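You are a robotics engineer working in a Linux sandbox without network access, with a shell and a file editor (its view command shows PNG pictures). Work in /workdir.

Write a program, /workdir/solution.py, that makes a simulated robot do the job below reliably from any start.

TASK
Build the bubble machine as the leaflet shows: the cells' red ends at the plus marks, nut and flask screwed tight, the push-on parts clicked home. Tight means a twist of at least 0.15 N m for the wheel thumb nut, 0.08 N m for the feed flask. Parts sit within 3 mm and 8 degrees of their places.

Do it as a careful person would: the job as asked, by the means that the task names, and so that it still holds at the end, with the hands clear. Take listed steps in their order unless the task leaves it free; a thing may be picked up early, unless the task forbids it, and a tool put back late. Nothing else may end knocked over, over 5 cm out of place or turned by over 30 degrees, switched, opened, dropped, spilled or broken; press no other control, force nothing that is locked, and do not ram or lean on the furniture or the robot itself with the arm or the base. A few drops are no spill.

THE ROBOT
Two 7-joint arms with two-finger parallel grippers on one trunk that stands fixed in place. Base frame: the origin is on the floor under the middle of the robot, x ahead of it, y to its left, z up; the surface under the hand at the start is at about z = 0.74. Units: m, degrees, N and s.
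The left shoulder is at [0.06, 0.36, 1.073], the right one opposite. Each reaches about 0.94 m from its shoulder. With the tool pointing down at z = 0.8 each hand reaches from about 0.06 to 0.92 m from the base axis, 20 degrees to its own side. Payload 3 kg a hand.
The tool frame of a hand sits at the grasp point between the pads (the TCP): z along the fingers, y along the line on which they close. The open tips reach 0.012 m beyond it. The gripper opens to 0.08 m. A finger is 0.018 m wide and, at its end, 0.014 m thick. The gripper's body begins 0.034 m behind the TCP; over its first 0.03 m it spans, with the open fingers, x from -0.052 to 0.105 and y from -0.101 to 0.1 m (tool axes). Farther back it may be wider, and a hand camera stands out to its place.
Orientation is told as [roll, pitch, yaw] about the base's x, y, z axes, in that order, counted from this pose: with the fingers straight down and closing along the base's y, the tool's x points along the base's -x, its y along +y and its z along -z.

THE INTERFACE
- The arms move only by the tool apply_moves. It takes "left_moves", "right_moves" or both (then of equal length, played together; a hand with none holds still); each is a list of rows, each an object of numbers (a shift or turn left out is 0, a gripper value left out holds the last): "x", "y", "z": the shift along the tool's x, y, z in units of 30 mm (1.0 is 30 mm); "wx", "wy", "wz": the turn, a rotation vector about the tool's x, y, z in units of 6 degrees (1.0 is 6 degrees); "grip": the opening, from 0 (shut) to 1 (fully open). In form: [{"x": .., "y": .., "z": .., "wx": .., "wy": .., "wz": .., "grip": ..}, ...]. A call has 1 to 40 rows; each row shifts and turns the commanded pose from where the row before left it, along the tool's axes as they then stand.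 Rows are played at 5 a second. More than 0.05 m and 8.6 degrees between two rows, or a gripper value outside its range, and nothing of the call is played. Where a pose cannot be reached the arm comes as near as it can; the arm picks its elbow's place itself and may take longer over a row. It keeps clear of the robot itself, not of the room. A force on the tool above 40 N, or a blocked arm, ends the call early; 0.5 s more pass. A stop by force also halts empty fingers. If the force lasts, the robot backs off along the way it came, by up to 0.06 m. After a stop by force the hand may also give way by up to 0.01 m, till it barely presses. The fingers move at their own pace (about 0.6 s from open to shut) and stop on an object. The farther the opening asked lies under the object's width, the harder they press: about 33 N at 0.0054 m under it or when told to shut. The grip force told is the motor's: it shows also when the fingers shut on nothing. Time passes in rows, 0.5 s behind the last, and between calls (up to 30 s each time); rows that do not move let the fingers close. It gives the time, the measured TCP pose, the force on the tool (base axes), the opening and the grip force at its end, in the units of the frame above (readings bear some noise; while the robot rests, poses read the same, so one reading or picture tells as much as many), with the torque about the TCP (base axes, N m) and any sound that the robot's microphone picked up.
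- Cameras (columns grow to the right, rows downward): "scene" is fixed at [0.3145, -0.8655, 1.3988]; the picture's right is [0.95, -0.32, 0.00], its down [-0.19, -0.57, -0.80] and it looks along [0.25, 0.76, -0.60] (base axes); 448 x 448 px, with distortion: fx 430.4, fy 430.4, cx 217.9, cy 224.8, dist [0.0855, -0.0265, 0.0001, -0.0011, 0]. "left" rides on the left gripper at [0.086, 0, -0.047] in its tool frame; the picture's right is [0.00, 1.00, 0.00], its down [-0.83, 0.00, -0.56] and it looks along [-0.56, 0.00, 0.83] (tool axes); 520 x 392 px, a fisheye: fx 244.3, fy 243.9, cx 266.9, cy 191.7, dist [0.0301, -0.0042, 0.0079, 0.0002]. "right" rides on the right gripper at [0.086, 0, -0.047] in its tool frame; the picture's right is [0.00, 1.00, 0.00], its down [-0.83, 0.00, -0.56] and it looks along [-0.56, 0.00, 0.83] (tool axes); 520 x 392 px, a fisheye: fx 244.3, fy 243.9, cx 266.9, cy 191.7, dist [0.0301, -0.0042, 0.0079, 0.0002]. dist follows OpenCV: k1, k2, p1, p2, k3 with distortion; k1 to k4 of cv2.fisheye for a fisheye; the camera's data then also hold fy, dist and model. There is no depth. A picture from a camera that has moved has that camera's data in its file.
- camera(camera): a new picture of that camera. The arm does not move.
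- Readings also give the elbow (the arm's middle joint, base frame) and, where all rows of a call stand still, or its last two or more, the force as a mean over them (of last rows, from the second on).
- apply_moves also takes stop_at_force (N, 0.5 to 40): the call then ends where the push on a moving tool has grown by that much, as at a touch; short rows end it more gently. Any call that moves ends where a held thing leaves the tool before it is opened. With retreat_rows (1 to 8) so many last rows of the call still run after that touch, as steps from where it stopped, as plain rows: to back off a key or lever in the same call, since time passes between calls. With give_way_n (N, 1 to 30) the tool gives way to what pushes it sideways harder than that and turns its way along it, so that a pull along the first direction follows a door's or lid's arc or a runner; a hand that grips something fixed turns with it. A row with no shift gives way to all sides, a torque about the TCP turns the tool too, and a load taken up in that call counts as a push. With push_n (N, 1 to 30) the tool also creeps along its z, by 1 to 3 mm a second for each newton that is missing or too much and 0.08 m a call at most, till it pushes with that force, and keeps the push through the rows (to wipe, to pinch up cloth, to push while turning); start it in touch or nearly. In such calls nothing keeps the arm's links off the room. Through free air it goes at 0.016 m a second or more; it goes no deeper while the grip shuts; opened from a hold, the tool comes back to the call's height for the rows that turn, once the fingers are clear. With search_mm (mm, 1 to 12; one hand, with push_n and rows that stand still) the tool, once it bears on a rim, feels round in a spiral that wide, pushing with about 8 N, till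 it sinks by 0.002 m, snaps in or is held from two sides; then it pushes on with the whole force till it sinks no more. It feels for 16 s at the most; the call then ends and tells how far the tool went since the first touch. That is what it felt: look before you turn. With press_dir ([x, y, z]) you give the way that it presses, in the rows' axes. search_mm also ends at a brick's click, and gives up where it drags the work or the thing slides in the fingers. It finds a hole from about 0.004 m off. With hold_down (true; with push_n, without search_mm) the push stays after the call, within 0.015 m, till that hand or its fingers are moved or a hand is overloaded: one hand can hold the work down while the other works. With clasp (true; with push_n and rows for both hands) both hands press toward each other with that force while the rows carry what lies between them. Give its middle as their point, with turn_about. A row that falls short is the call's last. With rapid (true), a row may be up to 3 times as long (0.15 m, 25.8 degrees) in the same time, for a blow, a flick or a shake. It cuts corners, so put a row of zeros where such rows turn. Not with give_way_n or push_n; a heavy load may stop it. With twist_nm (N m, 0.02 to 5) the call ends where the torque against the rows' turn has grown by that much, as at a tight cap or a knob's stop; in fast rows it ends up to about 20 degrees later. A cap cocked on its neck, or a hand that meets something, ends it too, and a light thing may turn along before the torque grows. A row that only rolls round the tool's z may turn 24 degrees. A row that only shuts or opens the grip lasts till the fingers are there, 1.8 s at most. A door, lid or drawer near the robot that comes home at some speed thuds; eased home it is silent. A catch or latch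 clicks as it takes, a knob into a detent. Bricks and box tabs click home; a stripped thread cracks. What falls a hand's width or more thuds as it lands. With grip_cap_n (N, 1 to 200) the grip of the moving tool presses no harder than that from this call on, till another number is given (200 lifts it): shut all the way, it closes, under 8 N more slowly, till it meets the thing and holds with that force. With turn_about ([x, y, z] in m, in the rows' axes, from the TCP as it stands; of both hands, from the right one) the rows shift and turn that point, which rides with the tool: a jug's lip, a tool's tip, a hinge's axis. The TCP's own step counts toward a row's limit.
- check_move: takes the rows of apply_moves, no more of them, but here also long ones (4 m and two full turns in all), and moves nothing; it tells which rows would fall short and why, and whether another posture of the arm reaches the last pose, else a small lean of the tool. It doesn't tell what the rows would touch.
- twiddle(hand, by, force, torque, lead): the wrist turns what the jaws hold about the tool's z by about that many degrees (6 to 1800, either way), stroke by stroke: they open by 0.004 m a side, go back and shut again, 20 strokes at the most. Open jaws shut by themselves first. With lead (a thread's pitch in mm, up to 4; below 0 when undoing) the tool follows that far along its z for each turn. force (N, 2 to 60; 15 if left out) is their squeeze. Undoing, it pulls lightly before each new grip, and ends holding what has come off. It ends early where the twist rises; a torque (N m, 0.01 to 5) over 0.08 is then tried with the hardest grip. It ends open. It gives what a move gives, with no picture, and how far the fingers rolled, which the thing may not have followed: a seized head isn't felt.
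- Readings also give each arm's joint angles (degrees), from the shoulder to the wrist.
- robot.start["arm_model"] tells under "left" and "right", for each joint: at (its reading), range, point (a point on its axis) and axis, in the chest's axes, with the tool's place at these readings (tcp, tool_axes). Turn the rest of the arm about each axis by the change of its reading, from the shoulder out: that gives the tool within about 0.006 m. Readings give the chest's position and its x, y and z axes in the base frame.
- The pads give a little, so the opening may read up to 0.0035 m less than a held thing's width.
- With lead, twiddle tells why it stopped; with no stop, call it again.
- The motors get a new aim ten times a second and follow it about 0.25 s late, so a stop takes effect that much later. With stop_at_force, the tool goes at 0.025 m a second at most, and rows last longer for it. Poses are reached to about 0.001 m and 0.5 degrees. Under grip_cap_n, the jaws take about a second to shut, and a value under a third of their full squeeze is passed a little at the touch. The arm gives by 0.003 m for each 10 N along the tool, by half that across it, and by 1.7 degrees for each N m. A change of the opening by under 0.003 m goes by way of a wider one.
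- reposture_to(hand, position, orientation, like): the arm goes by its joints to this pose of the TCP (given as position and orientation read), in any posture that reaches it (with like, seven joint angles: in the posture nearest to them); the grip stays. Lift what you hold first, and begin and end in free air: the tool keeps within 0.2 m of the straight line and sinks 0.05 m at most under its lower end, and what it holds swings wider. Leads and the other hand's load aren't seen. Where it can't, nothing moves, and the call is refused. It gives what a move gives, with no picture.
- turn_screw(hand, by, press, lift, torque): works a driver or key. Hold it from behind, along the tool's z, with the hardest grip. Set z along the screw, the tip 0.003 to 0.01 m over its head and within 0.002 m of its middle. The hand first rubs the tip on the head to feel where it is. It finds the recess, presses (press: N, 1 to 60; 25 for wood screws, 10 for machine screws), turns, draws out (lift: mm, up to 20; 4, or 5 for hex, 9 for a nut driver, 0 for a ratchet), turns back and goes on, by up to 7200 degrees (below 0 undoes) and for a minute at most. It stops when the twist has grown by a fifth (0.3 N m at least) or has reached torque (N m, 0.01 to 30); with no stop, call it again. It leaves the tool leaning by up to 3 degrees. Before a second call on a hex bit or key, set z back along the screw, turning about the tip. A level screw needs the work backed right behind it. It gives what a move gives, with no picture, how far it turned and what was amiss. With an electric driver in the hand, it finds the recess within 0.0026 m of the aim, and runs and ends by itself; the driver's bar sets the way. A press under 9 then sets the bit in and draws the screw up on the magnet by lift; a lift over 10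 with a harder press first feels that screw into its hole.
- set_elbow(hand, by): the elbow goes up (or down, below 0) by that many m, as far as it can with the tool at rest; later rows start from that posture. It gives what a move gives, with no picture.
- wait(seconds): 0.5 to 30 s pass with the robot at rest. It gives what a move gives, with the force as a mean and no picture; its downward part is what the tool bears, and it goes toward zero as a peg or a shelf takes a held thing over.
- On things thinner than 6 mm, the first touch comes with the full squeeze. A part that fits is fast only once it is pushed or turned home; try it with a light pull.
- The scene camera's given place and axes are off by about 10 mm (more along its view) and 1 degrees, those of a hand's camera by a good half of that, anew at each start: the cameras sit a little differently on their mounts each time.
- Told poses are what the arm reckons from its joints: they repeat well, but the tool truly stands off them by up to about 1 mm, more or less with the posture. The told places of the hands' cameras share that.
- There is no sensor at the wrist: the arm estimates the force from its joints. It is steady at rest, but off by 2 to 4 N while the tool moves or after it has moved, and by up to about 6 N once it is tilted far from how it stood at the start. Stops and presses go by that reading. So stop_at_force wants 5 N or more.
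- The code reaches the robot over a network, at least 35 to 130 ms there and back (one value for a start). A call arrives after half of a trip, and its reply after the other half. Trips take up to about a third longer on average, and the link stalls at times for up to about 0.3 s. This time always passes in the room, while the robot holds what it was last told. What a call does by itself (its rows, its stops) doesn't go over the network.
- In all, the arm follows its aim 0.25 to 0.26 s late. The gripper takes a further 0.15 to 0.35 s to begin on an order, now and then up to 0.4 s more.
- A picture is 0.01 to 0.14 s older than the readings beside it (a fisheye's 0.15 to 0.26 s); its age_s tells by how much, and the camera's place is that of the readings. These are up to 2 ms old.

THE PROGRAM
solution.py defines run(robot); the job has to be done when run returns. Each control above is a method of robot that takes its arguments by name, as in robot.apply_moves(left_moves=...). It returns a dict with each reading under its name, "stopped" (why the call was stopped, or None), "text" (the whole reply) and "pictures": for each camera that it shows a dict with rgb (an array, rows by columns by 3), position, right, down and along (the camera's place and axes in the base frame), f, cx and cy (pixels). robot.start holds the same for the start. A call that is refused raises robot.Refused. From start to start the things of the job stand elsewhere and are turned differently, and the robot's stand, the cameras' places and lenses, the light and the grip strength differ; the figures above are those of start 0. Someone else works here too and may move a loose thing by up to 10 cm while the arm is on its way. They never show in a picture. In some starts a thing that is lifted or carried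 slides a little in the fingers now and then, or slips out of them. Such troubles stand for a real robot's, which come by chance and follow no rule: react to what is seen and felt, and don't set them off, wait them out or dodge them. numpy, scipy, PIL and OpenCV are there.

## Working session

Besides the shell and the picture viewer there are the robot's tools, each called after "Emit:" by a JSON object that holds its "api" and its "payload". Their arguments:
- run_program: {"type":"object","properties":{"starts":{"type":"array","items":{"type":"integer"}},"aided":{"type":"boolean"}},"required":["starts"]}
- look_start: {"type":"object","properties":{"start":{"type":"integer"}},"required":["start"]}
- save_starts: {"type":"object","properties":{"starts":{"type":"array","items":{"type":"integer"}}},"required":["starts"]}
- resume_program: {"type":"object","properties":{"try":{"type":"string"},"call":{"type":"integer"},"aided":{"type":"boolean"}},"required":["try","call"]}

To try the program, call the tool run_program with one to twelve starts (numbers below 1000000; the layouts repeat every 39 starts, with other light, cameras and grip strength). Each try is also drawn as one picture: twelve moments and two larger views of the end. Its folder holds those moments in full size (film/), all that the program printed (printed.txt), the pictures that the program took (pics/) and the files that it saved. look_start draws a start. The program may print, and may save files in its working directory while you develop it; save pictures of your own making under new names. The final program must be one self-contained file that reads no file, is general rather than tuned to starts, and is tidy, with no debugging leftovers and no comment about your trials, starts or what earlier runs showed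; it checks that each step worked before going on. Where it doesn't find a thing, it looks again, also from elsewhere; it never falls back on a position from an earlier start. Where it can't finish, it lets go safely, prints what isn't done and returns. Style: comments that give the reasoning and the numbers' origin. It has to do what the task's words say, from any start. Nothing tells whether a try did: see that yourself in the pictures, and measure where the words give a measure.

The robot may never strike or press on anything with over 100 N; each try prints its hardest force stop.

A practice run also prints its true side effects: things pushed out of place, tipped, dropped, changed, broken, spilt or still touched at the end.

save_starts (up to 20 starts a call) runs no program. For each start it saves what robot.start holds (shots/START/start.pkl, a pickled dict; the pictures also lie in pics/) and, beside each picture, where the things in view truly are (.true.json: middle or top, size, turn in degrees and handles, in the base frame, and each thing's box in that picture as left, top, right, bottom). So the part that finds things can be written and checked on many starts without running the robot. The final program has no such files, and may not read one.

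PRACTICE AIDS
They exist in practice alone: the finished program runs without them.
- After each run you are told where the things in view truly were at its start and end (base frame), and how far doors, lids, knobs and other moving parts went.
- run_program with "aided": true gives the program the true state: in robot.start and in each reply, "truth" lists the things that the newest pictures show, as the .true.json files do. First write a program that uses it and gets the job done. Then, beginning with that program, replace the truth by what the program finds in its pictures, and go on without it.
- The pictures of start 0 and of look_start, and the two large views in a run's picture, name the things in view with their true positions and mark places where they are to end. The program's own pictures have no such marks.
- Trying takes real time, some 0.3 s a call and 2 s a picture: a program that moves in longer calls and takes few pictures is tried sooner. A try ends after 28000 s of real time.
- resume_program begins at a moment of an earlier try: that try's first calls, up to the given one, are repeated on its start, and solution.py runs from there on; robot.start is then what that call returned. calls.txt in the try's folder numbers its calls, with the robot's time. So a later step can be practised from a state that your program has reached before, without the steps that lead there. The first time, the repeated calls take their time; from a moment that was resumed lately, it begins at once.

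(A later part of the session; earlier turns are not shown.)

```bash
cd /workdir && cut -c1-235 runs/009_start0/notes.txt | sed -n '25,400p' | grep -v "hover\|grip " | sed 's/stopped in row.*/STOP/' | head -230
```

```text
 55 cell mount left 3.13 1.53 27.60 27.60 [436.3 186.8 753.3] [528.3 -75.8 772.5] 0.00 0.00
 67   hold 0.89 [-0.0 -0.1 -0.1 -0.0 -1.9 1.1] 13.00
 67   base 0.77 [-1.3 -0.4 0.7 -0.1 -0.4 1.5]
 69     [0.56 -0.84 -0.21] [-0.1 0.0 6.1] 
 73   base 0.83 [0.4 -0.1 -0.0 -0.1 0.1 0.3]
 73   seated 0.88 0.61 [-0.6 0.8 -0.3 11.5 3.0 0.0]
 73 gearbox RELAY left 0.27 1.05 40 32 [537.7 184.6 799.0] [600.0 390.0 799.0] 0.00 0.00
 84   hold 0.92 [0.1 -0.0 0.1 -0.2 -1.0 -0.4] 17.00
 85   set down [0.55 0.00 -0.00]
 87 cell mount right 0.74 1.51 35.60 27.60 [553.8 108.6 753.3] [533.2 -141.0 773.2] 0.00 0.02
100   hold 0.87 [-0.1 0.0 -0.2 0.0 0.5 -4.0] 13.00
100   base 0.84 [0.7 0.9 0.5 0.2 0.8 -1.2]
102     [0.21 0.21 -0.39] [-0.40 -0.40 0.00] STOP
106   base 0.83 [0.2 -0.0 -0.2 -0.1 -0.2 1.0]
106   seated 0.65 0.55 [0.3 0.0 0.2 -8.9 4.0 -0.0]
106 knob mount right 0.75 1.50 44 36 [565.9 -311.2 755.0] [523.3 -11.3 775.0] 0.00 0.02
118   hold 1.00 [-0.3 -0.0 -0.1 -0.1 -1.1 -0.0] 21.10
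118   base 0.80 [0.8 0.1 -0.2 0.2 -0.3 -0.1]
120     [0.3 0.5 10.4] [0.40 -0.10 -0.80] STOP
121     [-0.13 0.52 0.46] [-5.2 -1.3 14.6] heard: snap
125   base 0.83 [0.4 0.2 0.2 -0.0 -0.2 -0.6]
125   seated 1.00 0.66 [0.3 0.2 0.2 -0.5 0.3 -0.0]
125 cover mount right 0.73 3.59 53.60 45.60 [430.6 -89.4 756.0] [531.8 -110.1 775.9] 0.00 0.01
137   hold 0.96 [0.2 -0.0 0.1 -0.0 -3.3 2.9] 31.30
137   base 1.00 [-0.9 0.2 -0.1 -0.2 0.5 -3.0]
139     [-0.93 -0.81 0.53] [0.3 -2.2 -0.9] heard: snap | STOP
143   base 0.94 [-0.0 -0.2 0.3 -0.0 0.1 -0.4]
143   seated 1.00 0.71 [-0.6 0.2 0.5 0.4 -1.5 -1.9]
143 wand RELAY right 3.81 1.10 36 28 [766.8 -357.5 757.5] [647.7 -576.3 757.5] 30.00 30.00
155   hold 0.96 [-0.1 0.0 -0.1 -0.2 -4.3 -1.2] 13.50
156   set down [1.15 0.15 -0.04]
158 arm RELAY right 3.73 3.70 39.80 31.80 [760.4 -194.4 762.7] [538.6 -578.9 762.7] 15.00 15.00
170   hold 0.76 [-0.2 0.1 -0.1 0.1 0.2 -12.9] 17.00
171   set down [0.53 0.15 0.34]
173 gearbox mount left 0.27 0.34 40 32 [600.0 390.0 799.0] [599.5 -103.8 819.1] 0.00 0.03
186   hold 0.90 [0.2 0.0 0.0 -0.1 -0.5 3.3] 17.00
186   base 0.96 [-0.3 -0.4 -0.3 0.2 -0.5 -0.6]
188     [0.15 -0.07 -0.08] [0.7 0.8 1.3] STOP
192   base 0.93 [0.1 0.2 -0.2 -0.0 0.1 1.4]
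192   seated 0.91 0.76 [-0.6 0.4 -0.8 0.7 9.4 1.7]
192 motor mount left 0.53 0.65 46 38 [787.5 166.0 766.0] [593.2 -28.7 785.6] 0.00 0.00
204   hold 0.67 [-0.1 -0.0 0.1 0.2 -3.0 0.1] 22.70
204   base 0.96 [-0.5 0.1 0.4 -0.1 -0.3 -0.6]
206     [0.2 0.2 9.4] [0.20 0.70 0.00] STOP
207     [0.0 0.3 9.1] [-4.7 5.1 12.6] 
208     [-1.00 0.66 0.32] [0.4 -0.3 2.4] the left tool went since the first touch: [-0.001, 0.0006, -0.0091] | heard: snap | STOP
212   base 0.90 [-0.3 -0.2 -0.1 -0.0 -0.0 1.3]
212   seated 0.70 0.57 [-0.0 -0.6 -0.2 0.4 -1.5 0.0]
212 fan mount left 0.27 0.50 37.40 29.40 [481.4 313.8 765.5] [592.9 -27.9 811.4] 0.00 0.02
224   hold 0.95 [0.2 -0.0 0.0 0.1 -0.2 -6.4] 14.60
224   base 0.85 [0.3 -1.1 -0.3 0.0 0.0 -0.7]
226     [0.9 -0.1 10.3] [1.20 0.60 -0.70] STOP
227     [0.67 -0.59 -0.05] [-4.7 2.8 14.9] heard: snap
231   base 0.90 [0.1 0.0 -0.0 -0.1 0.0 -0.4]
231   seated 0.92 0.73 [0.1 -0.1 0.2 3.0 -5.3 -23.1]
231 dish mount left 0.28 4.67 74 66 [642.1 246.5 764.0] [603.9 -178.0 783.7] 0.00 0.02
243   hold 0.85 [-0.8 -0.0 0.2 -0.0 0.8 0.2] 50.50
243   base 0.81 [0.6 1.3 -0.0 0.1 0.6 -4.8]
245     [-0.05 -0.31 0.08] [1.4 0.7 0.8] STOP
250   base 0.51 [2.4 5.0 -0.2 -0.2 -0.4 56.5]
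250   seated 0.62 0.71 [0.1 -0.3 -2.6 0.8 -1.6 0.0]
250 duct mount left 0.28 0.60 79 71 [660.0 118.4 790.0] [593.9 -30.0 809.4] 0.00 0.01
262   hold 0.99 [-0.0 -0.0 0.2 0.2 3.4 0.1] 56.70
262   base 0.87 [0.1 0.7 0.4 0.1 -0.2 3.5]
264     [-0.52 0.59 0.16] [-0.30 1.00 0.10] heard: snap | STOP
268   base 0.93 [-0.3 -0.3 -0.2 0.0 0.1 -3.0]
268   seated 0.94 0.84 [-0.3 -0.0 0.4 5.3 -5.6 -0.2]
268 wick RELAY left 1.45 1.99 48 40 [821.8 64.5 788.0] [705.0 135.0 788.0] 15.00 15.00
279   hold 0.99 [-0.1 -0.0 0.2 -0.4 0.2 11.0] 25.40
280   set down [1.15 -1.10 -0.49]
282 wick mount left 0.29 1.40 48 40 [705.0 135.0 788.0] [613.9 -178.6 811.6] 0.00 0.00
294   hold 0.91 [0.8 0.0 0.2 0.6 -1.3 0.2] 25.40
294   base 0.89 [-1.0 1.5 -0.0 0.1 0.1 1.0]
294   parent dish 0.63 0.57 [0.4 0.5 0.0 0.0 0.0 -0.0] -150.00
296     [-0.47 -0.03 -0.06] [1.5 0.4 0.0] STOP
300   base 0.91 [-0.2 0.1 0.3 -0.0 -0.1 -0.4]
300   parent dish 0.74 0.69 [-0.3 0.1 -0.0 0.0 0.0 -0.0] -150.00
300   seated 0.91 0.36 [0.0 -0.6 -1.2 3.2 1.6 0.0]
300 hub mount right 0.62 1.74 43.80 35.80 [652.7 -314.0 759.0] [605.5 -102.8 836.9] 0.00 0.01
313   hold 0.48 [0.5 0.0 -0.3 -1.0 -3.0 -12.2] 21.10
313   base 0.85 [2.7 0.0 0.5 -0.1 0.0 3.0]
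313   parent gearbox 0.91 0.98 [-0.1 0.0 -0.0 -0.0 0.0 14.6] -179.16
315     [0.30 0.42 -0.00] [0.5 -2.1 0.1] STOP
319   base 0.95 [-0.5 0.2 -0.0 -0.0 -0.2 -0.5]
319   parent gearbox 0.43 0.36 [0.2 0.2 0.0 -0.0 0.0 0.0] -179.16
319   seated 0.90 0.55 [-0.4 -0.1 0.2 -1.0 -2.2 -17.4]
319 wand mount right 0.40 3.05 36 28 [647.7 -576.3 754.0] [600.8 -71.3 835.8] 0.00 0.02
331   hold 0.98 [-0.5 -0.1 -0.1 -0.1 -1.0 -6.5] 13.80
331   base 0.91 [0.7 -0.2 -0.0 0.1 0.5 1.9]
331   parent hub 0.70 0.90 [-0.1 -0.3 -0.0 -0.0 0.0 -18.0] 179.81
333     [-0.2 0.9 -1.4] [0.2 0.0 1.6] 
337   base 0.93 [0.2 -0.2 0.0 -0.1 -0.1 -1.0]
337   parent hub 0.73 0.89 [-0.1 0.2 -0.0 -0.0 -0.0 -3.6] 179.60
337   seated 0.61 0.37 [0.1 -0.1 -2.3 -3.1 8.7 1.6]
337 wand mount right 0.48 3.05 36 28 [413.1 -327.8 754.0] [578.8 -126.7 835.9] 0.00 0.01
349   hold 0.52 [0.8 -0.0 0.1 0.4 -1.3 -6.9] 13.50
349   base 0.88 [-1.0 -1.0 -0.3 0.3 0.0 -0.3]
349   parent hub 0.63 0.88 [-0.3 -1.2 -0.0 -0.0 0.0 -26.0] 178.11
351     [0.7 0.2 11.2] [-0.1 -2.9 -0.2] STOP
352     [0.6 -1.0 8.7] [-2.5 -1.0 5.8] the right tool went since the first touch: [0.0, -0.001, -0.0019]
357   hold 0.49 [0.0 -0.2 0.0 -0.0 -1.5 10.4] 13.50
357   base 0.91 [-0.0 0.3 -0.2 -0.1 0.2 1.2]
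357   parent hub 0.68 0.92 [1.8 0.1 -0.0 0.0 -0.0 144.4] -173.62
359     [0.9 -0.1 11.4] [-1.0 -1.4 0.7] STOP
360     [1.5 -0.6 8.7] [-2.4 -2.4 7.1] the right tool went since the first touch: [0.0013, -0.0004, -0.0021]
365   hold 0.57 [-0.2 0.1 0.1 0.5 -1.8 -11.2] 13.50
365   base 0.86 [-0.2 -0.1 0.3 -0.1 -0.2 -1.4]
365   parent hub 0.65 0.80 [-0.1 -0.2 -0.0 -0.0 0.0 118.3] -166.84
367     [0.4 -0.8 11.6] [-1.0 -2.9 -0.8] STOP
368     [-1.5 -1.6 -1.8] [-0.90 -0.90 1.00] the right tool went since the first touch: [-0.0012, -0.0009, -0.0121] | STOP
373   base 0.89 [0.3 0.1 0.0 0.1 -0.0 0.5]
373   parent hub 0.69 0.92 [-0.3 -0.3 -0.0 -0.0 0.0 -56.5] 176.77
373   seated 0.88 0.37 [0.2 0.5 -0.9 2.4 4.5 9.5]
373 wand mount right 0.53 3.44 36 28 [500.1 -470.9 754.0] [637.2 -118.4 835.6] 0.00 0.01
385   hold 0.85 [-0.1 0.0 -0.1 -0.5 0.1 7.4] 13.50
385   base 0.95 [0.1 0.8 0.0 -0.4 0.1 1.1]
385   parent hub 0.82 0.90 [0.1 1.2 -0.0 -0.0 -0.0 -4.1] 176.53
387     [0.61 -0.02 -0.80] [-1.4 -0.5 2.5] 
393   base 0.92 [-0.1 0.1 -0.1 0.1 -0.1 0.4]
393   parent hub 0.76 0.76 [0.3 0.8 -0.0 0.0 0.0 3.6] -179.80
393   seated 0.80 0.65 [0.2 -0.2 -0.2 -0.0 4.0 3.3]
393 wand mount right 0.53 6.09 36 19 [595.0 -400.6 754.0] [610.0 -137.1 835.6] 0.00 0.01
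405   hold 0.87 [0.1 -0.2 -0.2 0.5 -2.2 0.3] 13.80
405   base 0.92 [0.0 0.0 0.1 0.1 -0.1 -1.4]
405   parent hub 0.69 0.87 [-0.2 -0.1 -0.0 -0.0 -0.0 0.9] -179.74
407     [0.83 -0.03 -1.07] [-2.3 -1.8 3.4] 
411   base 0.87 [-0.1 -0.0 0.3 0.1 -0.1 -0.7]
411   parent hub 0.68 0.83 [0.2 -0.6 -0.0 -0.0 -0.0 7.0] -179.34
411   seated 0.87 0.60 [0.0 -0.0 -0.9 1.9 3.5 0.2]
411 wand mount right 0.66 6.10 36 19 [525.6 -409.5 754.0] [632.6 -82.2 836.0] 0.00 0.01
423   hold 0.88 [1.8 0.4 -0.1 0.3 21.0 15.8] 13.50
423   base 0.94 [-0.2 -0.8 -0.7 -0.1 0.1 1.0]
423   parent hub 0.61 0.71 [-0.5 -0.2 -0.0 -0.0 -0.0 2.1] -179.22
425     [0.25 0.39 -0.30] [-1.1 -2.7 5.1] 
429   base 0.88 [-0.1 0.1 -0.2 0.1 0.0 0.1]
429   parent hub 0.71 0.80 [-0.8 1.3 0.0 -0.0 -0.0 11.1] -178.59
429   seated 0.64 0.40 [0.1 0.3 -2.0 -0.4 9.5 3.7]
429 wand mount right 1.26 6.60 36 19 [430.0 -226.1 754.0] [572.5 -92.5 835.1] 0.00 0.01
441   hold 0.88 [-0.0 0.1 -0.2 -0.4 -0.8 0.4] 13.50
441   base 0.93 [0.0 0.1 0.5 0.1 0.3 -0.9]
441   parent hub 0.62 0.88 [0.2 -0.4 -0.0 0.0 -0.0 6.3] -178.23
443     [0.70 0.23 -1.09] [-0.9 -2.4 5.7] 
449   base 0.92 [0.4 0.4 -0.2 -0.0 -0.1 -0.9]
449   parent hub 0.67 0.86 [-0.1 -1.0 -0.0 0.0 -0.0 2.7] -179.84
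449   seated 0.83 0.55 [0.1 -0.5 -0.1 2.5 8.7 16.6]
449 nut mount right 0.28 1.16 49 41 [686.8 -452.8 757.5] [606.1 -104.7 853.3] 0.00 0.02
461   hold 0.96 [-0.3 0.0 -0.0 -0.1 -2.6 0.0] 27.30
461   base 0.89 [-0.3 -0.7 -0.1 -0.1 -0.2 0.5]
461   parent hub 0.60 0.83 [0.2 -0.2 -0.0 -0.0 0.0 -10.4] 179.56
463     [0.4 0.4 6.1] [0.40 -0.90 -0.10] STOP
464   twiddle [605.5 -105.0 858.4] [-0.1 -1.4 -0.8] [0.08 0.07 0.03] 42.40 fingers rolled: 1050.0 | strokes: 7
465   twiddle [604.8 -105.1 858.1] [-0.10 -0.70 -1.00] [0.05 0.12 -0.25] 42.40 fingers rolled: 900.0 | strokes: 6
466   twiddle [604.2 -105.9 858.7] [0.0 -1.7 -2.2] [0.20 0.01 0.04] 43.20 fingers rolled: 225.0 | strokes: 4 | stopped: the twist at the wrist rose to the torque asked for
470   base 0.86 [-0.0 0.4 0.0 0.1 0.0 0.0]
470   parent hub 0.63 0.80 [-0.3 0.3 0.0 0.0 -0.0 79.9] -175.86
470   seated 0.91 0.67 [-0.0 0.0 0.1 -1.7 0.1 -0.0]
470 arm mount right 0.29 2.47 39.80 31.80 [540.6 -580.0 754.5] [622.3 -230.5 846.2] 0.00 0.02
482   hold 0.63 [-0.6 0.0 -0.2 0.3 3.4 0.9] 17.80
482   base 0.94 [-0.0 0.9 0.7 -0.2 -0.1 -4.3]
484     [0.2 0.0 11.4] [-0.70 -1.00 0.00] STOP
485     [-0.4 0.5 -1.3] [-8.2 0.1 16.1] heard: snap
489   base 0.86 [0.2 0.0 0.1 -0.1 -0.1 1.1]
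489   seated 0.62 0.42 [-0.1 0.3 -0.9 -2.0 -2.2 -5.2]
489 flask mount right 2.98 0.28 56 48 [780.9 -39.9 790.0] [616.1 -179.2 886.5] 0.00 0.01
500   hold 0.81 [-0.0 0.0 -0.0 0.4 -1.2 0.0] 32.90
500   base 0.80 [0.7 -0.7 -0.5 0.0 0.2 5.5]
500   parent arm 0.60 0.80 [0.1 0.4 0.0 -0.0 0.0 -4.8] 179.72
502     [0.1 -0.0 4.2] [-0.2 -1.5 -1.6] STOP
503   twiddle [615.5 -178.9 885.3] [-0.4 -1.4 -1.7] [0.06 0.03 -0.19] 51.30 fingers rolled: 492.0 | strokes: 5 | stopped: the twist at the wrist rose to the torque asked for
508   base 0.91 [-0.3 -0.6 -0.1 -0.1 -0.2 -1.2]
508   parent arm 0.78 0.90 [0.1 -0.4 0.0 0.0 -0.0 -2.0] 179.61
508   seated 0.98 0.69 [0.1 -0.2 -0.8 -1.6 -0.2 -0.0]
```

View /workdir/runs/009_start0/film.png

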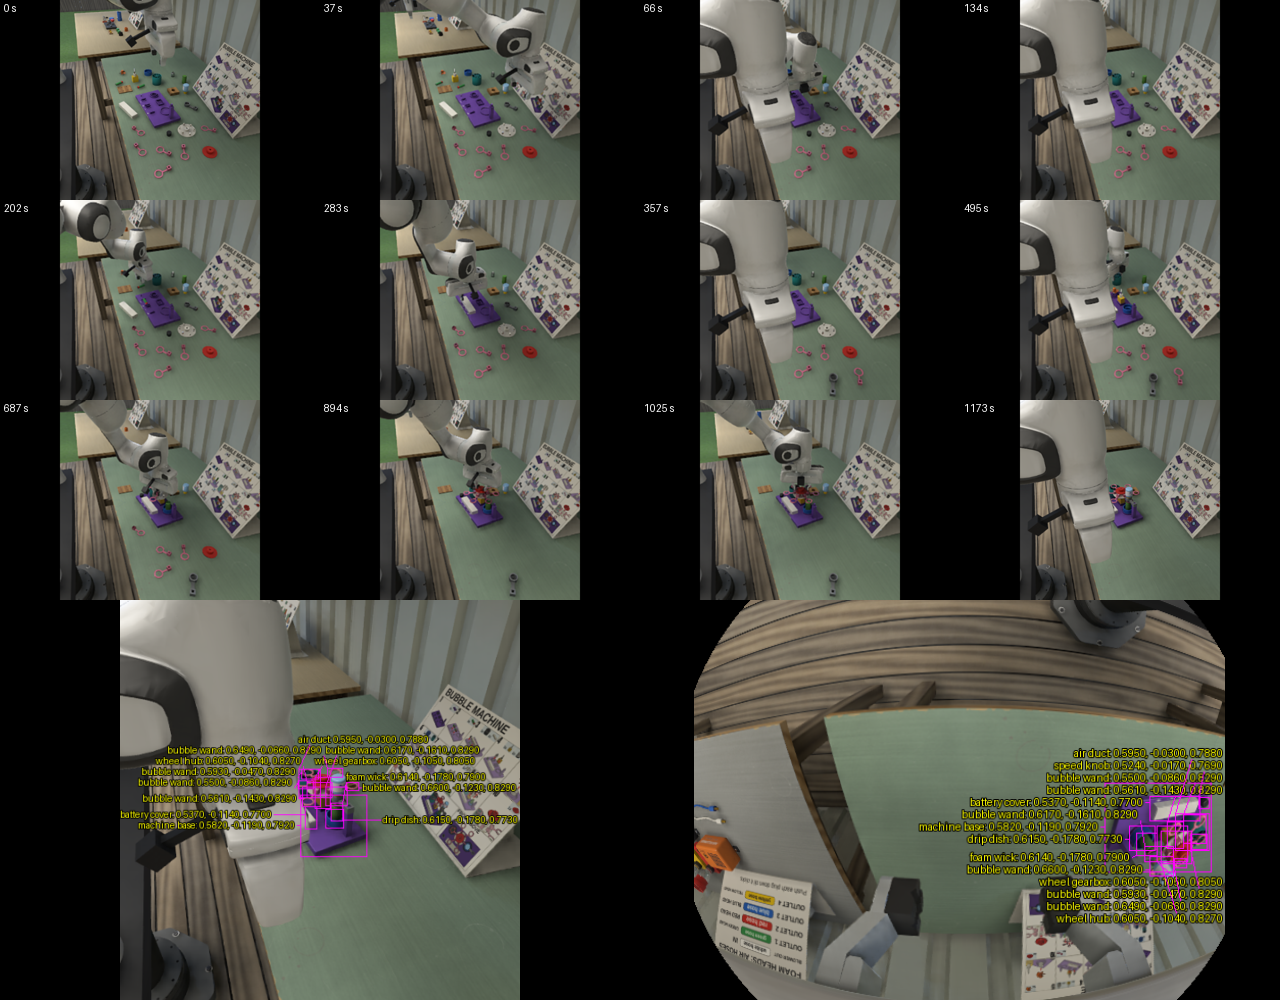

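```bash
cd /workdir; ls; wc -l src/* solution.py; ls runs | tail -20
```

```text
dev
pics
runs
shots
solution.py
src
start0
v
     9 src/00_head.py
    77 src/10_geometry.py
   155 src/20_shapes.py
    22 src/30_paints.py
    94 src/35_models.py
    90 src/37_kinds.py
   178 src/40_view.py
   119 src/45_fit.py
   118 src/47_find.py
   160 src/50_bench.py
   161 src/60_hand.py
   250 src/65_plan.py
   362 src/70_fitter.py
  1843 solution.py
  3638 total
003_start0
004_start0
005_start16
005_start23
005_start3
005_start33
005_start8
005_start9
006_start9
007_start33
007_start9
008_start9
009_start0
009_start23
009_start6
009_start8
```

```bash
cd /workdir; cat src/70_fitter*
```

```text
# ---------------------------------------------------------------- getting about and looking

class Trouble(Exception):
    """A step that didn't work."""


class Scout:
    """The robot at its bench, as far as it travels and looks for things."""

    def __init__(self, robot):
        readings = dict(robot.start)
        self.robot, self.bench = robot, Bench()
        self.hands = [Hand(robot, side, readings) for side in ("right", "left")]

    def route(self, hand, goal):
        """The two corners of a way to a goal: straight up, across at the least height that clears all, straight down."""
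        start, points = hand.aim, self.bench.cloud()
        tree = KDTree(np.vstack([points, [9, 9, 9]]))

        def least_room(poses):
            # room() looks no farther than the fingertips, so it is asked 25 mm lower as well.
            rooms = [min(room(pose, points), room(raised(pose, -25 * MM), points) + 15) for pose in poses]
            if hand.part:
                rooms += [tree.query(carry(pose @ hand.hold, hand.part.shape.skin[::5]))[0].min() / MM for pose in poses]
            return min(rooms)

        # An empty hand stays over the tallest loose part, wherever that may have been put.
        lowest, found = max(start[2, 3], goal[2, 3], 0 if hand.part else TABLE_Z + 0.12), []
        for height in np.arange(lowest, max(lowest, 1.1) + MM, 0.015):
            corners = [hand.within_reach(raised(pose, height - pose[2, 3]), 5 * MM) for pose in (start, goal)]
            found.append((least_room(hand.path(*corners, 0.015, 6, ease=False)), corners))
            if found[-1][0] > 20:
                break
        return max(found, key=lambda entry: entry[0])[1]

    def rest(self, hand):
        """Takes a hand high up to its own side, where it is out of the other's way."""
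        pose = tool_pose((0.36, 0.56 * SIDES[hand.side], 1.06), 0)
        if gap(hand.aim, pose)[0] > 0.02:
            hand.move(*self.route(hand, pose), pose)

    def go(self, hand, goal, opening=None):
        """Travels to a pose. Among the things it comes down slowly, feeling for one that has been put in its way."""
        for other in self.hands:
            if other is not hand:
                self.rest(other)
        for _ in range(2):
            corners = self.route(hand, goal)
            low = goal[2, 3] < min(TABLE_Z + 0.17, corners[1][2, 3] - 5 * MM)
            reply = hand.move(*corners, *([] if low else [goal]), opening=opening)
            if not reply["stopped"]:
                hand.raise_elbow()
                if low and gap(hand.pose, corners[1])[0] < 4 * MM:
                    reply = hand.move(goal, pace=STEADY, stop_at_force=1.5 * TOUCH)
            if reply["stopped"]:
                raise Trouble(f"the {hand.side} hand was {reply['stopped']}")
            if gap(hand.pose, goal)[0] < 4 * MM:
                return
            note("  short", gap(hand.pose, goal)[0] / MM, extra(reply), hand.read("joint angles"))  # dev
        raise Trouble(f"the {hand.side} hand couldn't reach its goal")

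    def look_at(self, point, height=0.25, wrist=0.0, pitch=0.0, hand=None):
        """A view of a point of the table from a camera about so high over it, or from as near as the hand may go."""
        hand = hand or self.hands[int(point[1] > 0)]
        axes = tool_pose((0, 0, 0), hand.easy_yaw(np.array(point)) + SIDES[hand.side] * wrist, pitch)
        # The clear part of the picture has its middle 25 degrees from the tool's z.
        sight = axes[:3, :3] @ turn("y", -25) @ UP
        eye = np.array([*point[:2], TABLE_Z]) + sight * height / sight[2]
        pose = shifted(axes, eye - carry(axes, CAMERA_MOUNT[:3, 3]))
        pose[0, 3] = max(pose[0, 3], 0.3)           # clear of the robot's trunk
        points = self.bench.cloud()
        while room(raised(hand.within_reach(pose), -30 * MM), points) < 30:
            pose = raised(pose, 0.02)
        self.go(hand, hand.within_reach(pose), FULL_OPENING)
        return hand.look()

    def survey(self):
        """Finds the base, calibrates both cameras on it, and finds the leaflet and the parts."""
        bench = self.bench
        views = [View(self.robot.start["pictures"][hand.side], hand.lens, hand.pose, hand.opening * MM)
                 for hand in self.hands]
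        for point in ((0.62, -0.05), (0.5, -0.25), (0.5, 0.15), (0.8, -0.1)):
            views.append(self.look_at(point, 0.4, 0, hand=self.hands[0]))
            bench.base.pose = find_plate(views)
            if bench.base.pose is not None:
                break
        else:
            raise Trouble("the base wasn't found")
        bench.leaflet.pose = find_leaflet(views, bench.base.pose)
        for hand in self.hands:
            views += self.calibrate_camera(hand)
            for x, y in ((0.15, 0.2), (0.15, 0.42), (-0.1, 0.42), (-0.1, 0.2)):
                views.append(self.look_at(bench.base.pose[:2, 3] + (x, SIDES[hand.side] * y), 0.27, 45, hand=hand))
        bench.leaflet.pose = find_leaflet(views, bench.base.pose)
        bench.chart_top(views)
        bench.search(bench.parts, views)
        bench.search([part for part in bench.parts if part.pose is None], views, any_way=True)

    def calibrate_camera(self, hand):
        """Looks at the base from four sides to find how the camera sits on the hand, and returns the views."""
        base = self.bench.base
        for _ in range(3):
            views = [self.look_at(base.pose[:2, 3], height, wrist, pitch, hand)
                     for height, wrist, pitch in ((0.22, -65, 0), (0.2, 0, 15), (0.26, 45, -15), (0.22, 95, 0))]
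            pose = find_plate(views[1:2])
            pose, _ = calibrate(views, SHAPES["plate"], base.pose if pose is None else pose, (16, 12, 8, 5, 3, 2))
            pose, agreed = calibrate(views, base.shape, right_way_round(views, pose), (4, 3, 2, 2, 2))
            note("calibrated", hand.side, agreed, pose[:3, 3] / MM, yaw_of(pose), twist_of(hand.lens.error) / MM)  # dev
            if agreed > 0.6:
                base.pose = pose
                return views
            hand.lens.error = np.eye(4)
            pose = find_plate(views[-1:])
            base.pose = base.pose if pose is None else pose
        raise Trouble(f"the {hand.side} camera couldn't be calibrated")

    def find_base(self):
        """Finds the base again after it has been moved, with all that is mounted on it."""
        bench, base = self.bench, self.bench.base
        for wrist in (0, 80, -60):
            views = [self.look_at(base.middle, 0.33, wrist + more) for more in (0, 40)]
            flat = upright(*base.pose[:2, 3], TABLE_Z, yaw_of(base.pose))
            pose = match(views, SHAPES["plate"], [flat @ upright(0, 0, 0, yaw) for yaw in range(-45, 46, 3)], 0.12)[1]
            before = base.pose
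            bench.place(base, fit(views, SHAPES["plate"], pose, FLAT, reaches=(8, 5, 3, 2))[0])
            if bench.measure_base(views[-1]):
                return
            bench.place(base, before)
        raise Trouble("the base wasn't found again")

    def find_lost(self, needed):
        """Looks for lost parts round where they were last seen, and all over the table if one of them is needed now."""
        bench = self.bench
        for part in bench.parts:
            if part.pose is not None or (part.last_seen is None and part not in needed):
                continue
            lookouts = []
            if part.last_seen is not None:
                lookouts += [[(part.last_seen, wrist) for wrist in pair] for pair in ((-50, 70), (10, -110, 120))]
            if part in needed:
                lookouts += [[((x, side * y), wrist) for x, y, wrist in ((0.35, 0.15, 100), (0.35, 0.5, -30),
                                                                         (0.6, 0.58, 100), (0.85, 0.4, -30),
                                                                         (0.85, 0.1, 100), (0.6, 0.3, -30))]
                             for side in (-1, 1)]
            views, part.last_seen = [], None
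            for group in lookouts:
                for point, wrist in group:
                    views.append(self.look_at(point, 0.25, wrist))
                    bench.notice(views[-1])
                bench.search([part], views, any_way=True)
                if part.pose is not None:
                    break


# ---------------------------------------------------------------- the work

class Fitter(Scout):
    """The robot at its bench, as it takes parts and mounts them."""

    def __init__(self, robot):
        super().__init__(robot)
        self.steps_left = mounting_plan()

    def check_hold(self, hand, view):
        """Measures how the held part lies in the fingers."""
        part = hand.part
        pose, agreed = fit([view], part.shape, view.tool @ hand.hold, ALL_SIX, self.bench.bodies(), (5, 3, 2, 2),
                           view.tool[:3, :3], ((2 * MM, 0.3 * MM, 0.4 * MM), (0.005, 0.01, 0.05)))
        note("  hold", agreed, twist_of(inverse(view.tool) @ pose @ inverse(hand.hold)) / MM, hand.opening)  # dev
        hand.hold = inverse(view.tool) @ pose

    def take(self, errand):
        """Looks at a part from close by, grips it and lifts it."""
        hand, part, bench = errand.hand, errand.part, self.bench
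        behind = max(0.045, 0.03 - carry(errand.hold, part.shape.crease_points)[:, 2].min())
        self.go(hand, backed(errand.take.tool, behind), errand.take.opening)
        view = hand.look()
        merit, pose = bench.measure(part, [view], [errand.take.tool @ errand.hold], 0.012)
        note("  hover", merit, (pose - errand.take.tool @ errand.hold)[:3, 3] / MM, gap(pose, errand.take.tool @ errand.hold)[1])  # dev
        if merit < 0.45:
            part.lose()
            raise Trouble(f"{part} isn't where it was")
        moved = np.linalg.norm(carry(pose, part.shape.middle) - part.middle)
        part.pose = pose
        if bench.notice(view) or moved > 5 * MM:
            raise Trouble(f"things have been moved round {part}")
        tool = pose @ inverse(errand.hold)
        hand.move(backed(tool, behind - 0.01), pace=GENTLE)
        if hand.feel(tool)["stopped"] and gap(hand.pose, tool)[0] > 2.5 * MM:
            part.lose()
            raise Trouble(f"the fingers met something on their way down to {part}")
        hand.play([hand.aim], 0.0, grip_cap_n=KINDS[part.kind].squeeze)
        note("  grip", hand.opening, hand.read("grasp_force"), twist_of(inverse(tool) @ hand.pose) / MM)  # dev
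        part.lose()
        # The pads give by up to 3.5 mm, and foam by some more.
        if not -5 < hand.opening - errand.width < 1.5:
            raise Trouble(f"the fingers closed to {hand.opening:.0f} mm on {part}")
        # Closing fingers bring the part to their middle and square to their pads.
        hand.part = part
        hand.hold = shifted(errand.hold, (inverse(hand.pose) @ tool)[:3, 3] * (1, 0, 1))
        reply = hand.move(raised(hand.aim, 0.025), pace=GENTLE * 2)
        if reply["stopped"]:
            raise Trouble(f"the {hand.side} hand was {reply['stopped']}")

    def let_go(self, hand, opening):
        """Opens the fingers and draws them back."""
        hand.play([hand.aim], opening)
        hand.part = None
        hand.move(backed(hand.aim, 0.045), pace=STEADY)

    def set_down(self, hand, pose, opening):
        """Sets the held part down at a pose on the table."""
        self.go(hand, raised(pose @ inverse(hand.hold), 0.025))
        view = hand.look()
        self.bench.notice(view, hand.load)
        self.check_hold(hand, view)
        hand.feel(raised(pose @ inverse(hand.hold), -3 * MM))
        note("  set down", (hand.pose @ hand.hold - pose)[:3, 3] / MM)  # dev
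        self.let_go(hand, opening)

    def line_up(self, hand, parent, seat):
        """Brings the held part over its seat, measures both there, and returns the tool's pose with the part home."""
        bench, over = self.bench, (KINDS[hand.part.kind].depth + 14) * MM
        self.go(hand, raised(parent.pose @ seat @ inverse(hand.hold), over))
        view = hand.look()
        self.check_hold(hand, view)
        if not bench.measure_base(view, hand.load):
            bench.base.last_seen = bench.base.middle
            raise Trouble("the base isn't where it was")
        if parent is not bench.base:
            bench.measure_mounted(parent, view, hand.load)
        return parent.pose @ seat @ inverse(hand.hold)

    def slide_home(self, hand, goal):
        """Lowers the held part into its seat and returns whether it went home; a screwed one only meets its thread."""
        kind = KINDS[hand.part.kind]

        def home():
            return (hand.pose - goal)[2, 3] / MM < (kind.depth - 3 if kind.torque else 2.5)

        def clicked(reply):
            note("   ", (hand.pose - goal)[:3, 3] / MM, hand.read("force"), extra(reply)[:170])  # dev
            return "snap" in reply["text"] or "click" in reply["text"]

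        hand.move(raised(goal, (kind.depth + 8) * MM), raised(goal, (kind.depth + 4) * MM), pace=GENTLE)
        done = clicked(hand.feel(raised(goal, -3 * MM)))
        if kind.snaps and not done:
            done = clicked(hand.press(14))
        if not done and not home():
            done = clicked(hand.press(14 if kind.snaps else 8, search_mm=3))
        if kind.snaps and not done:
            clicked(hand.press(25))
        return home()

    def screw_tight(self, hand, kind):
        """Turns the held nut or flask down its thread, whose pitch is 1 mm, till it is tight."""
        for _ in range(4):
            reply = hand.call("twiddle", hand=hand.side, by=1800, lead=1, torque=kind.torque)
            hand.aim = hand.pose
            note("  twiddle", hand.pose[:3, 3] / MM, hand.read("force"), hand.read("ft_torque"), hand.opening, extra(reply))  # dev
            if "stopped" in reply["text"]:
                break

    def mount(self, errand, parent):
        """Puts the held part on its seat, lets go and checks by a picture that it sits there."""
        hand, part, bench = errand.hand, errand.part, self.bench
        kind, seat = KINDS[part.kind], inverse(parent.pose) @ errand.leave.tool @ errand.hold
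        for _ in range(3):
            goal = self.line_up(hand, parent, seat)
            if self.slide_home(hand, goal):
                break
            hand.move(raised(goal, (kind.depth + 14) * MM), pace=GENTLE)
        else:
            raise Trouble(f"{part} wouldn't go home")
        if part.kind == "wand":
            # The hub turns freely, so the wand is used to put it back as the leaflet shows it.
            turned = wrap(yaw_of(inverse(bench.base.pose) @ parent.pose), 60)
            if abs(turned) > 1.5:
                back = parent.pose @ upright(0, 0, 0, -turned)
                hand.move(back @ inverse(parent.pose) @ hand.aim, pace=MM)
                bench.place(parent, back)
        if kind.torque:
            self.screw_tight(hand, kind)
        self.let_go(hand, errand.leave.opening)
        part.parent = parent
        bench.place(part, parent.pose @ seat)
        hand.unwind()
        view = hand.look()
        bench.measure_base(view)
        if parent is not bench.base:
            bench.measure_mounted(parent, view)
        pose, agreed = fit([view], part.shape, part.pose, ALL_SIX, bench.bodies([part]), (8, 5, 3, 2, 2),
                           doubt=((MM, MM, 5 * MM), (0.02, 0.02, 0.1)))
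        note("  seated", agreed, agreement_at([view], part.shape, part.pose, bench.bodies([part])), twist_of(inverse(part.pose) @ pose) / MM)  # dev

    def recover(self, errand):
        """After trouble: puts back a part that is still held, and lifts the hand clear."""
        hand = errand.hand
        hand.call("wait", seconds=1.0)
        hand.aim = hand.pose
        if hand.part and hand.opening < errand.width - 5:
            hand.part.lose(hand.pose[:3, 3])
            hand.part = None
        if hand.part:
            hand.move(raised(hand.aim, 0.03), pace=STEADY)
            self.set_down(hand, errand.take.tool @ errand.hold, errand.take.opening)
            errand.part.pose = errand.take.tool @ errand.hold
        else:
            self.let_go(hand, max(hand.opening, errand.take.opening))

    def carry_out(self, errand, parent=None):
        """Runs an errand and returns whether it worked."""
        note(errand.part.kind, "RELAY" if errand.seat is None else "mount", errand.hand.side, errand.take.cost, errand.leave.cost, errand.take.opening, errand.leave.opening, errand.take.tool[:3, 3] / MM, errand.leave.tool[:3, 3] / MM, 180 - lean_of(errand.take.tool), 180 - lean_of(errand.leave.tool))  # dev
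        try:
            self.take(errand)
            if errand.seat is None:
                self.set_down(errand.hand, errand.leave.tool @ errand.hold, errand.leave.opening)
                errand.part.pose = errand.rest
            else:
                self.mount(errand, parent)
        except Trouble as trouble:
            print(f"{trouble}; trying again")
            note("TROUBLE", trouble)  # dev
            self.recover(errand)
            return False
        return True

    def build(self):
        """Works through the leaflet's steps. Each gets a few tries to spare for detours and mishaps."""
        bench = self.bench
        while self.steps_left:
            kind, on, seats = self.steps_left[0]
            parent = next((thing for thing in bench.things() if thing.kind == on), None)
            seats, spare = dict(enumerate(seats)), 8 + len(seats)
            while seats:
                if bench.base.last_seen is not None:
                    self.find_base()
                    bench.base.last_seen = None
                parts = [part for part in bench.parts if part.kind == kind and part.loose]
                self.find_lost(parts if all(part.pose is None for part in parts) else [])
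                # The gearbox is the first part that stands higher than the hand's body passes.
                errand = early_errand(self.hands, bench) if kind in ("gearbox", "hub") and spare > 4 else None
                errand = errand or next_errand(self.hands, bench, [part for part in parts if part.pose is not None],
                                               {number: parent.pose @ seat for number, seat in seats.items()})
                if errand is None or not spare:
                    note(kind, "NO ERRAND", spare)  # dev
                    break  # dev
                    raise Trouble(f"no way was found to mount {parts[0]}")
                if self.carry_out(errand, parent) and errand.seat is not None:
                    del seats[errand.seat]
                else:
                    spare -= 1
            self.steps_left.pop(0)


def run(robot):
    robot = Recorder(robot)  # dev
    fitter = Fitter(robot)
    fitter.survey()
    fitter.build()
    for hand in fitter.hands:
        fitter.rest(hand)
```

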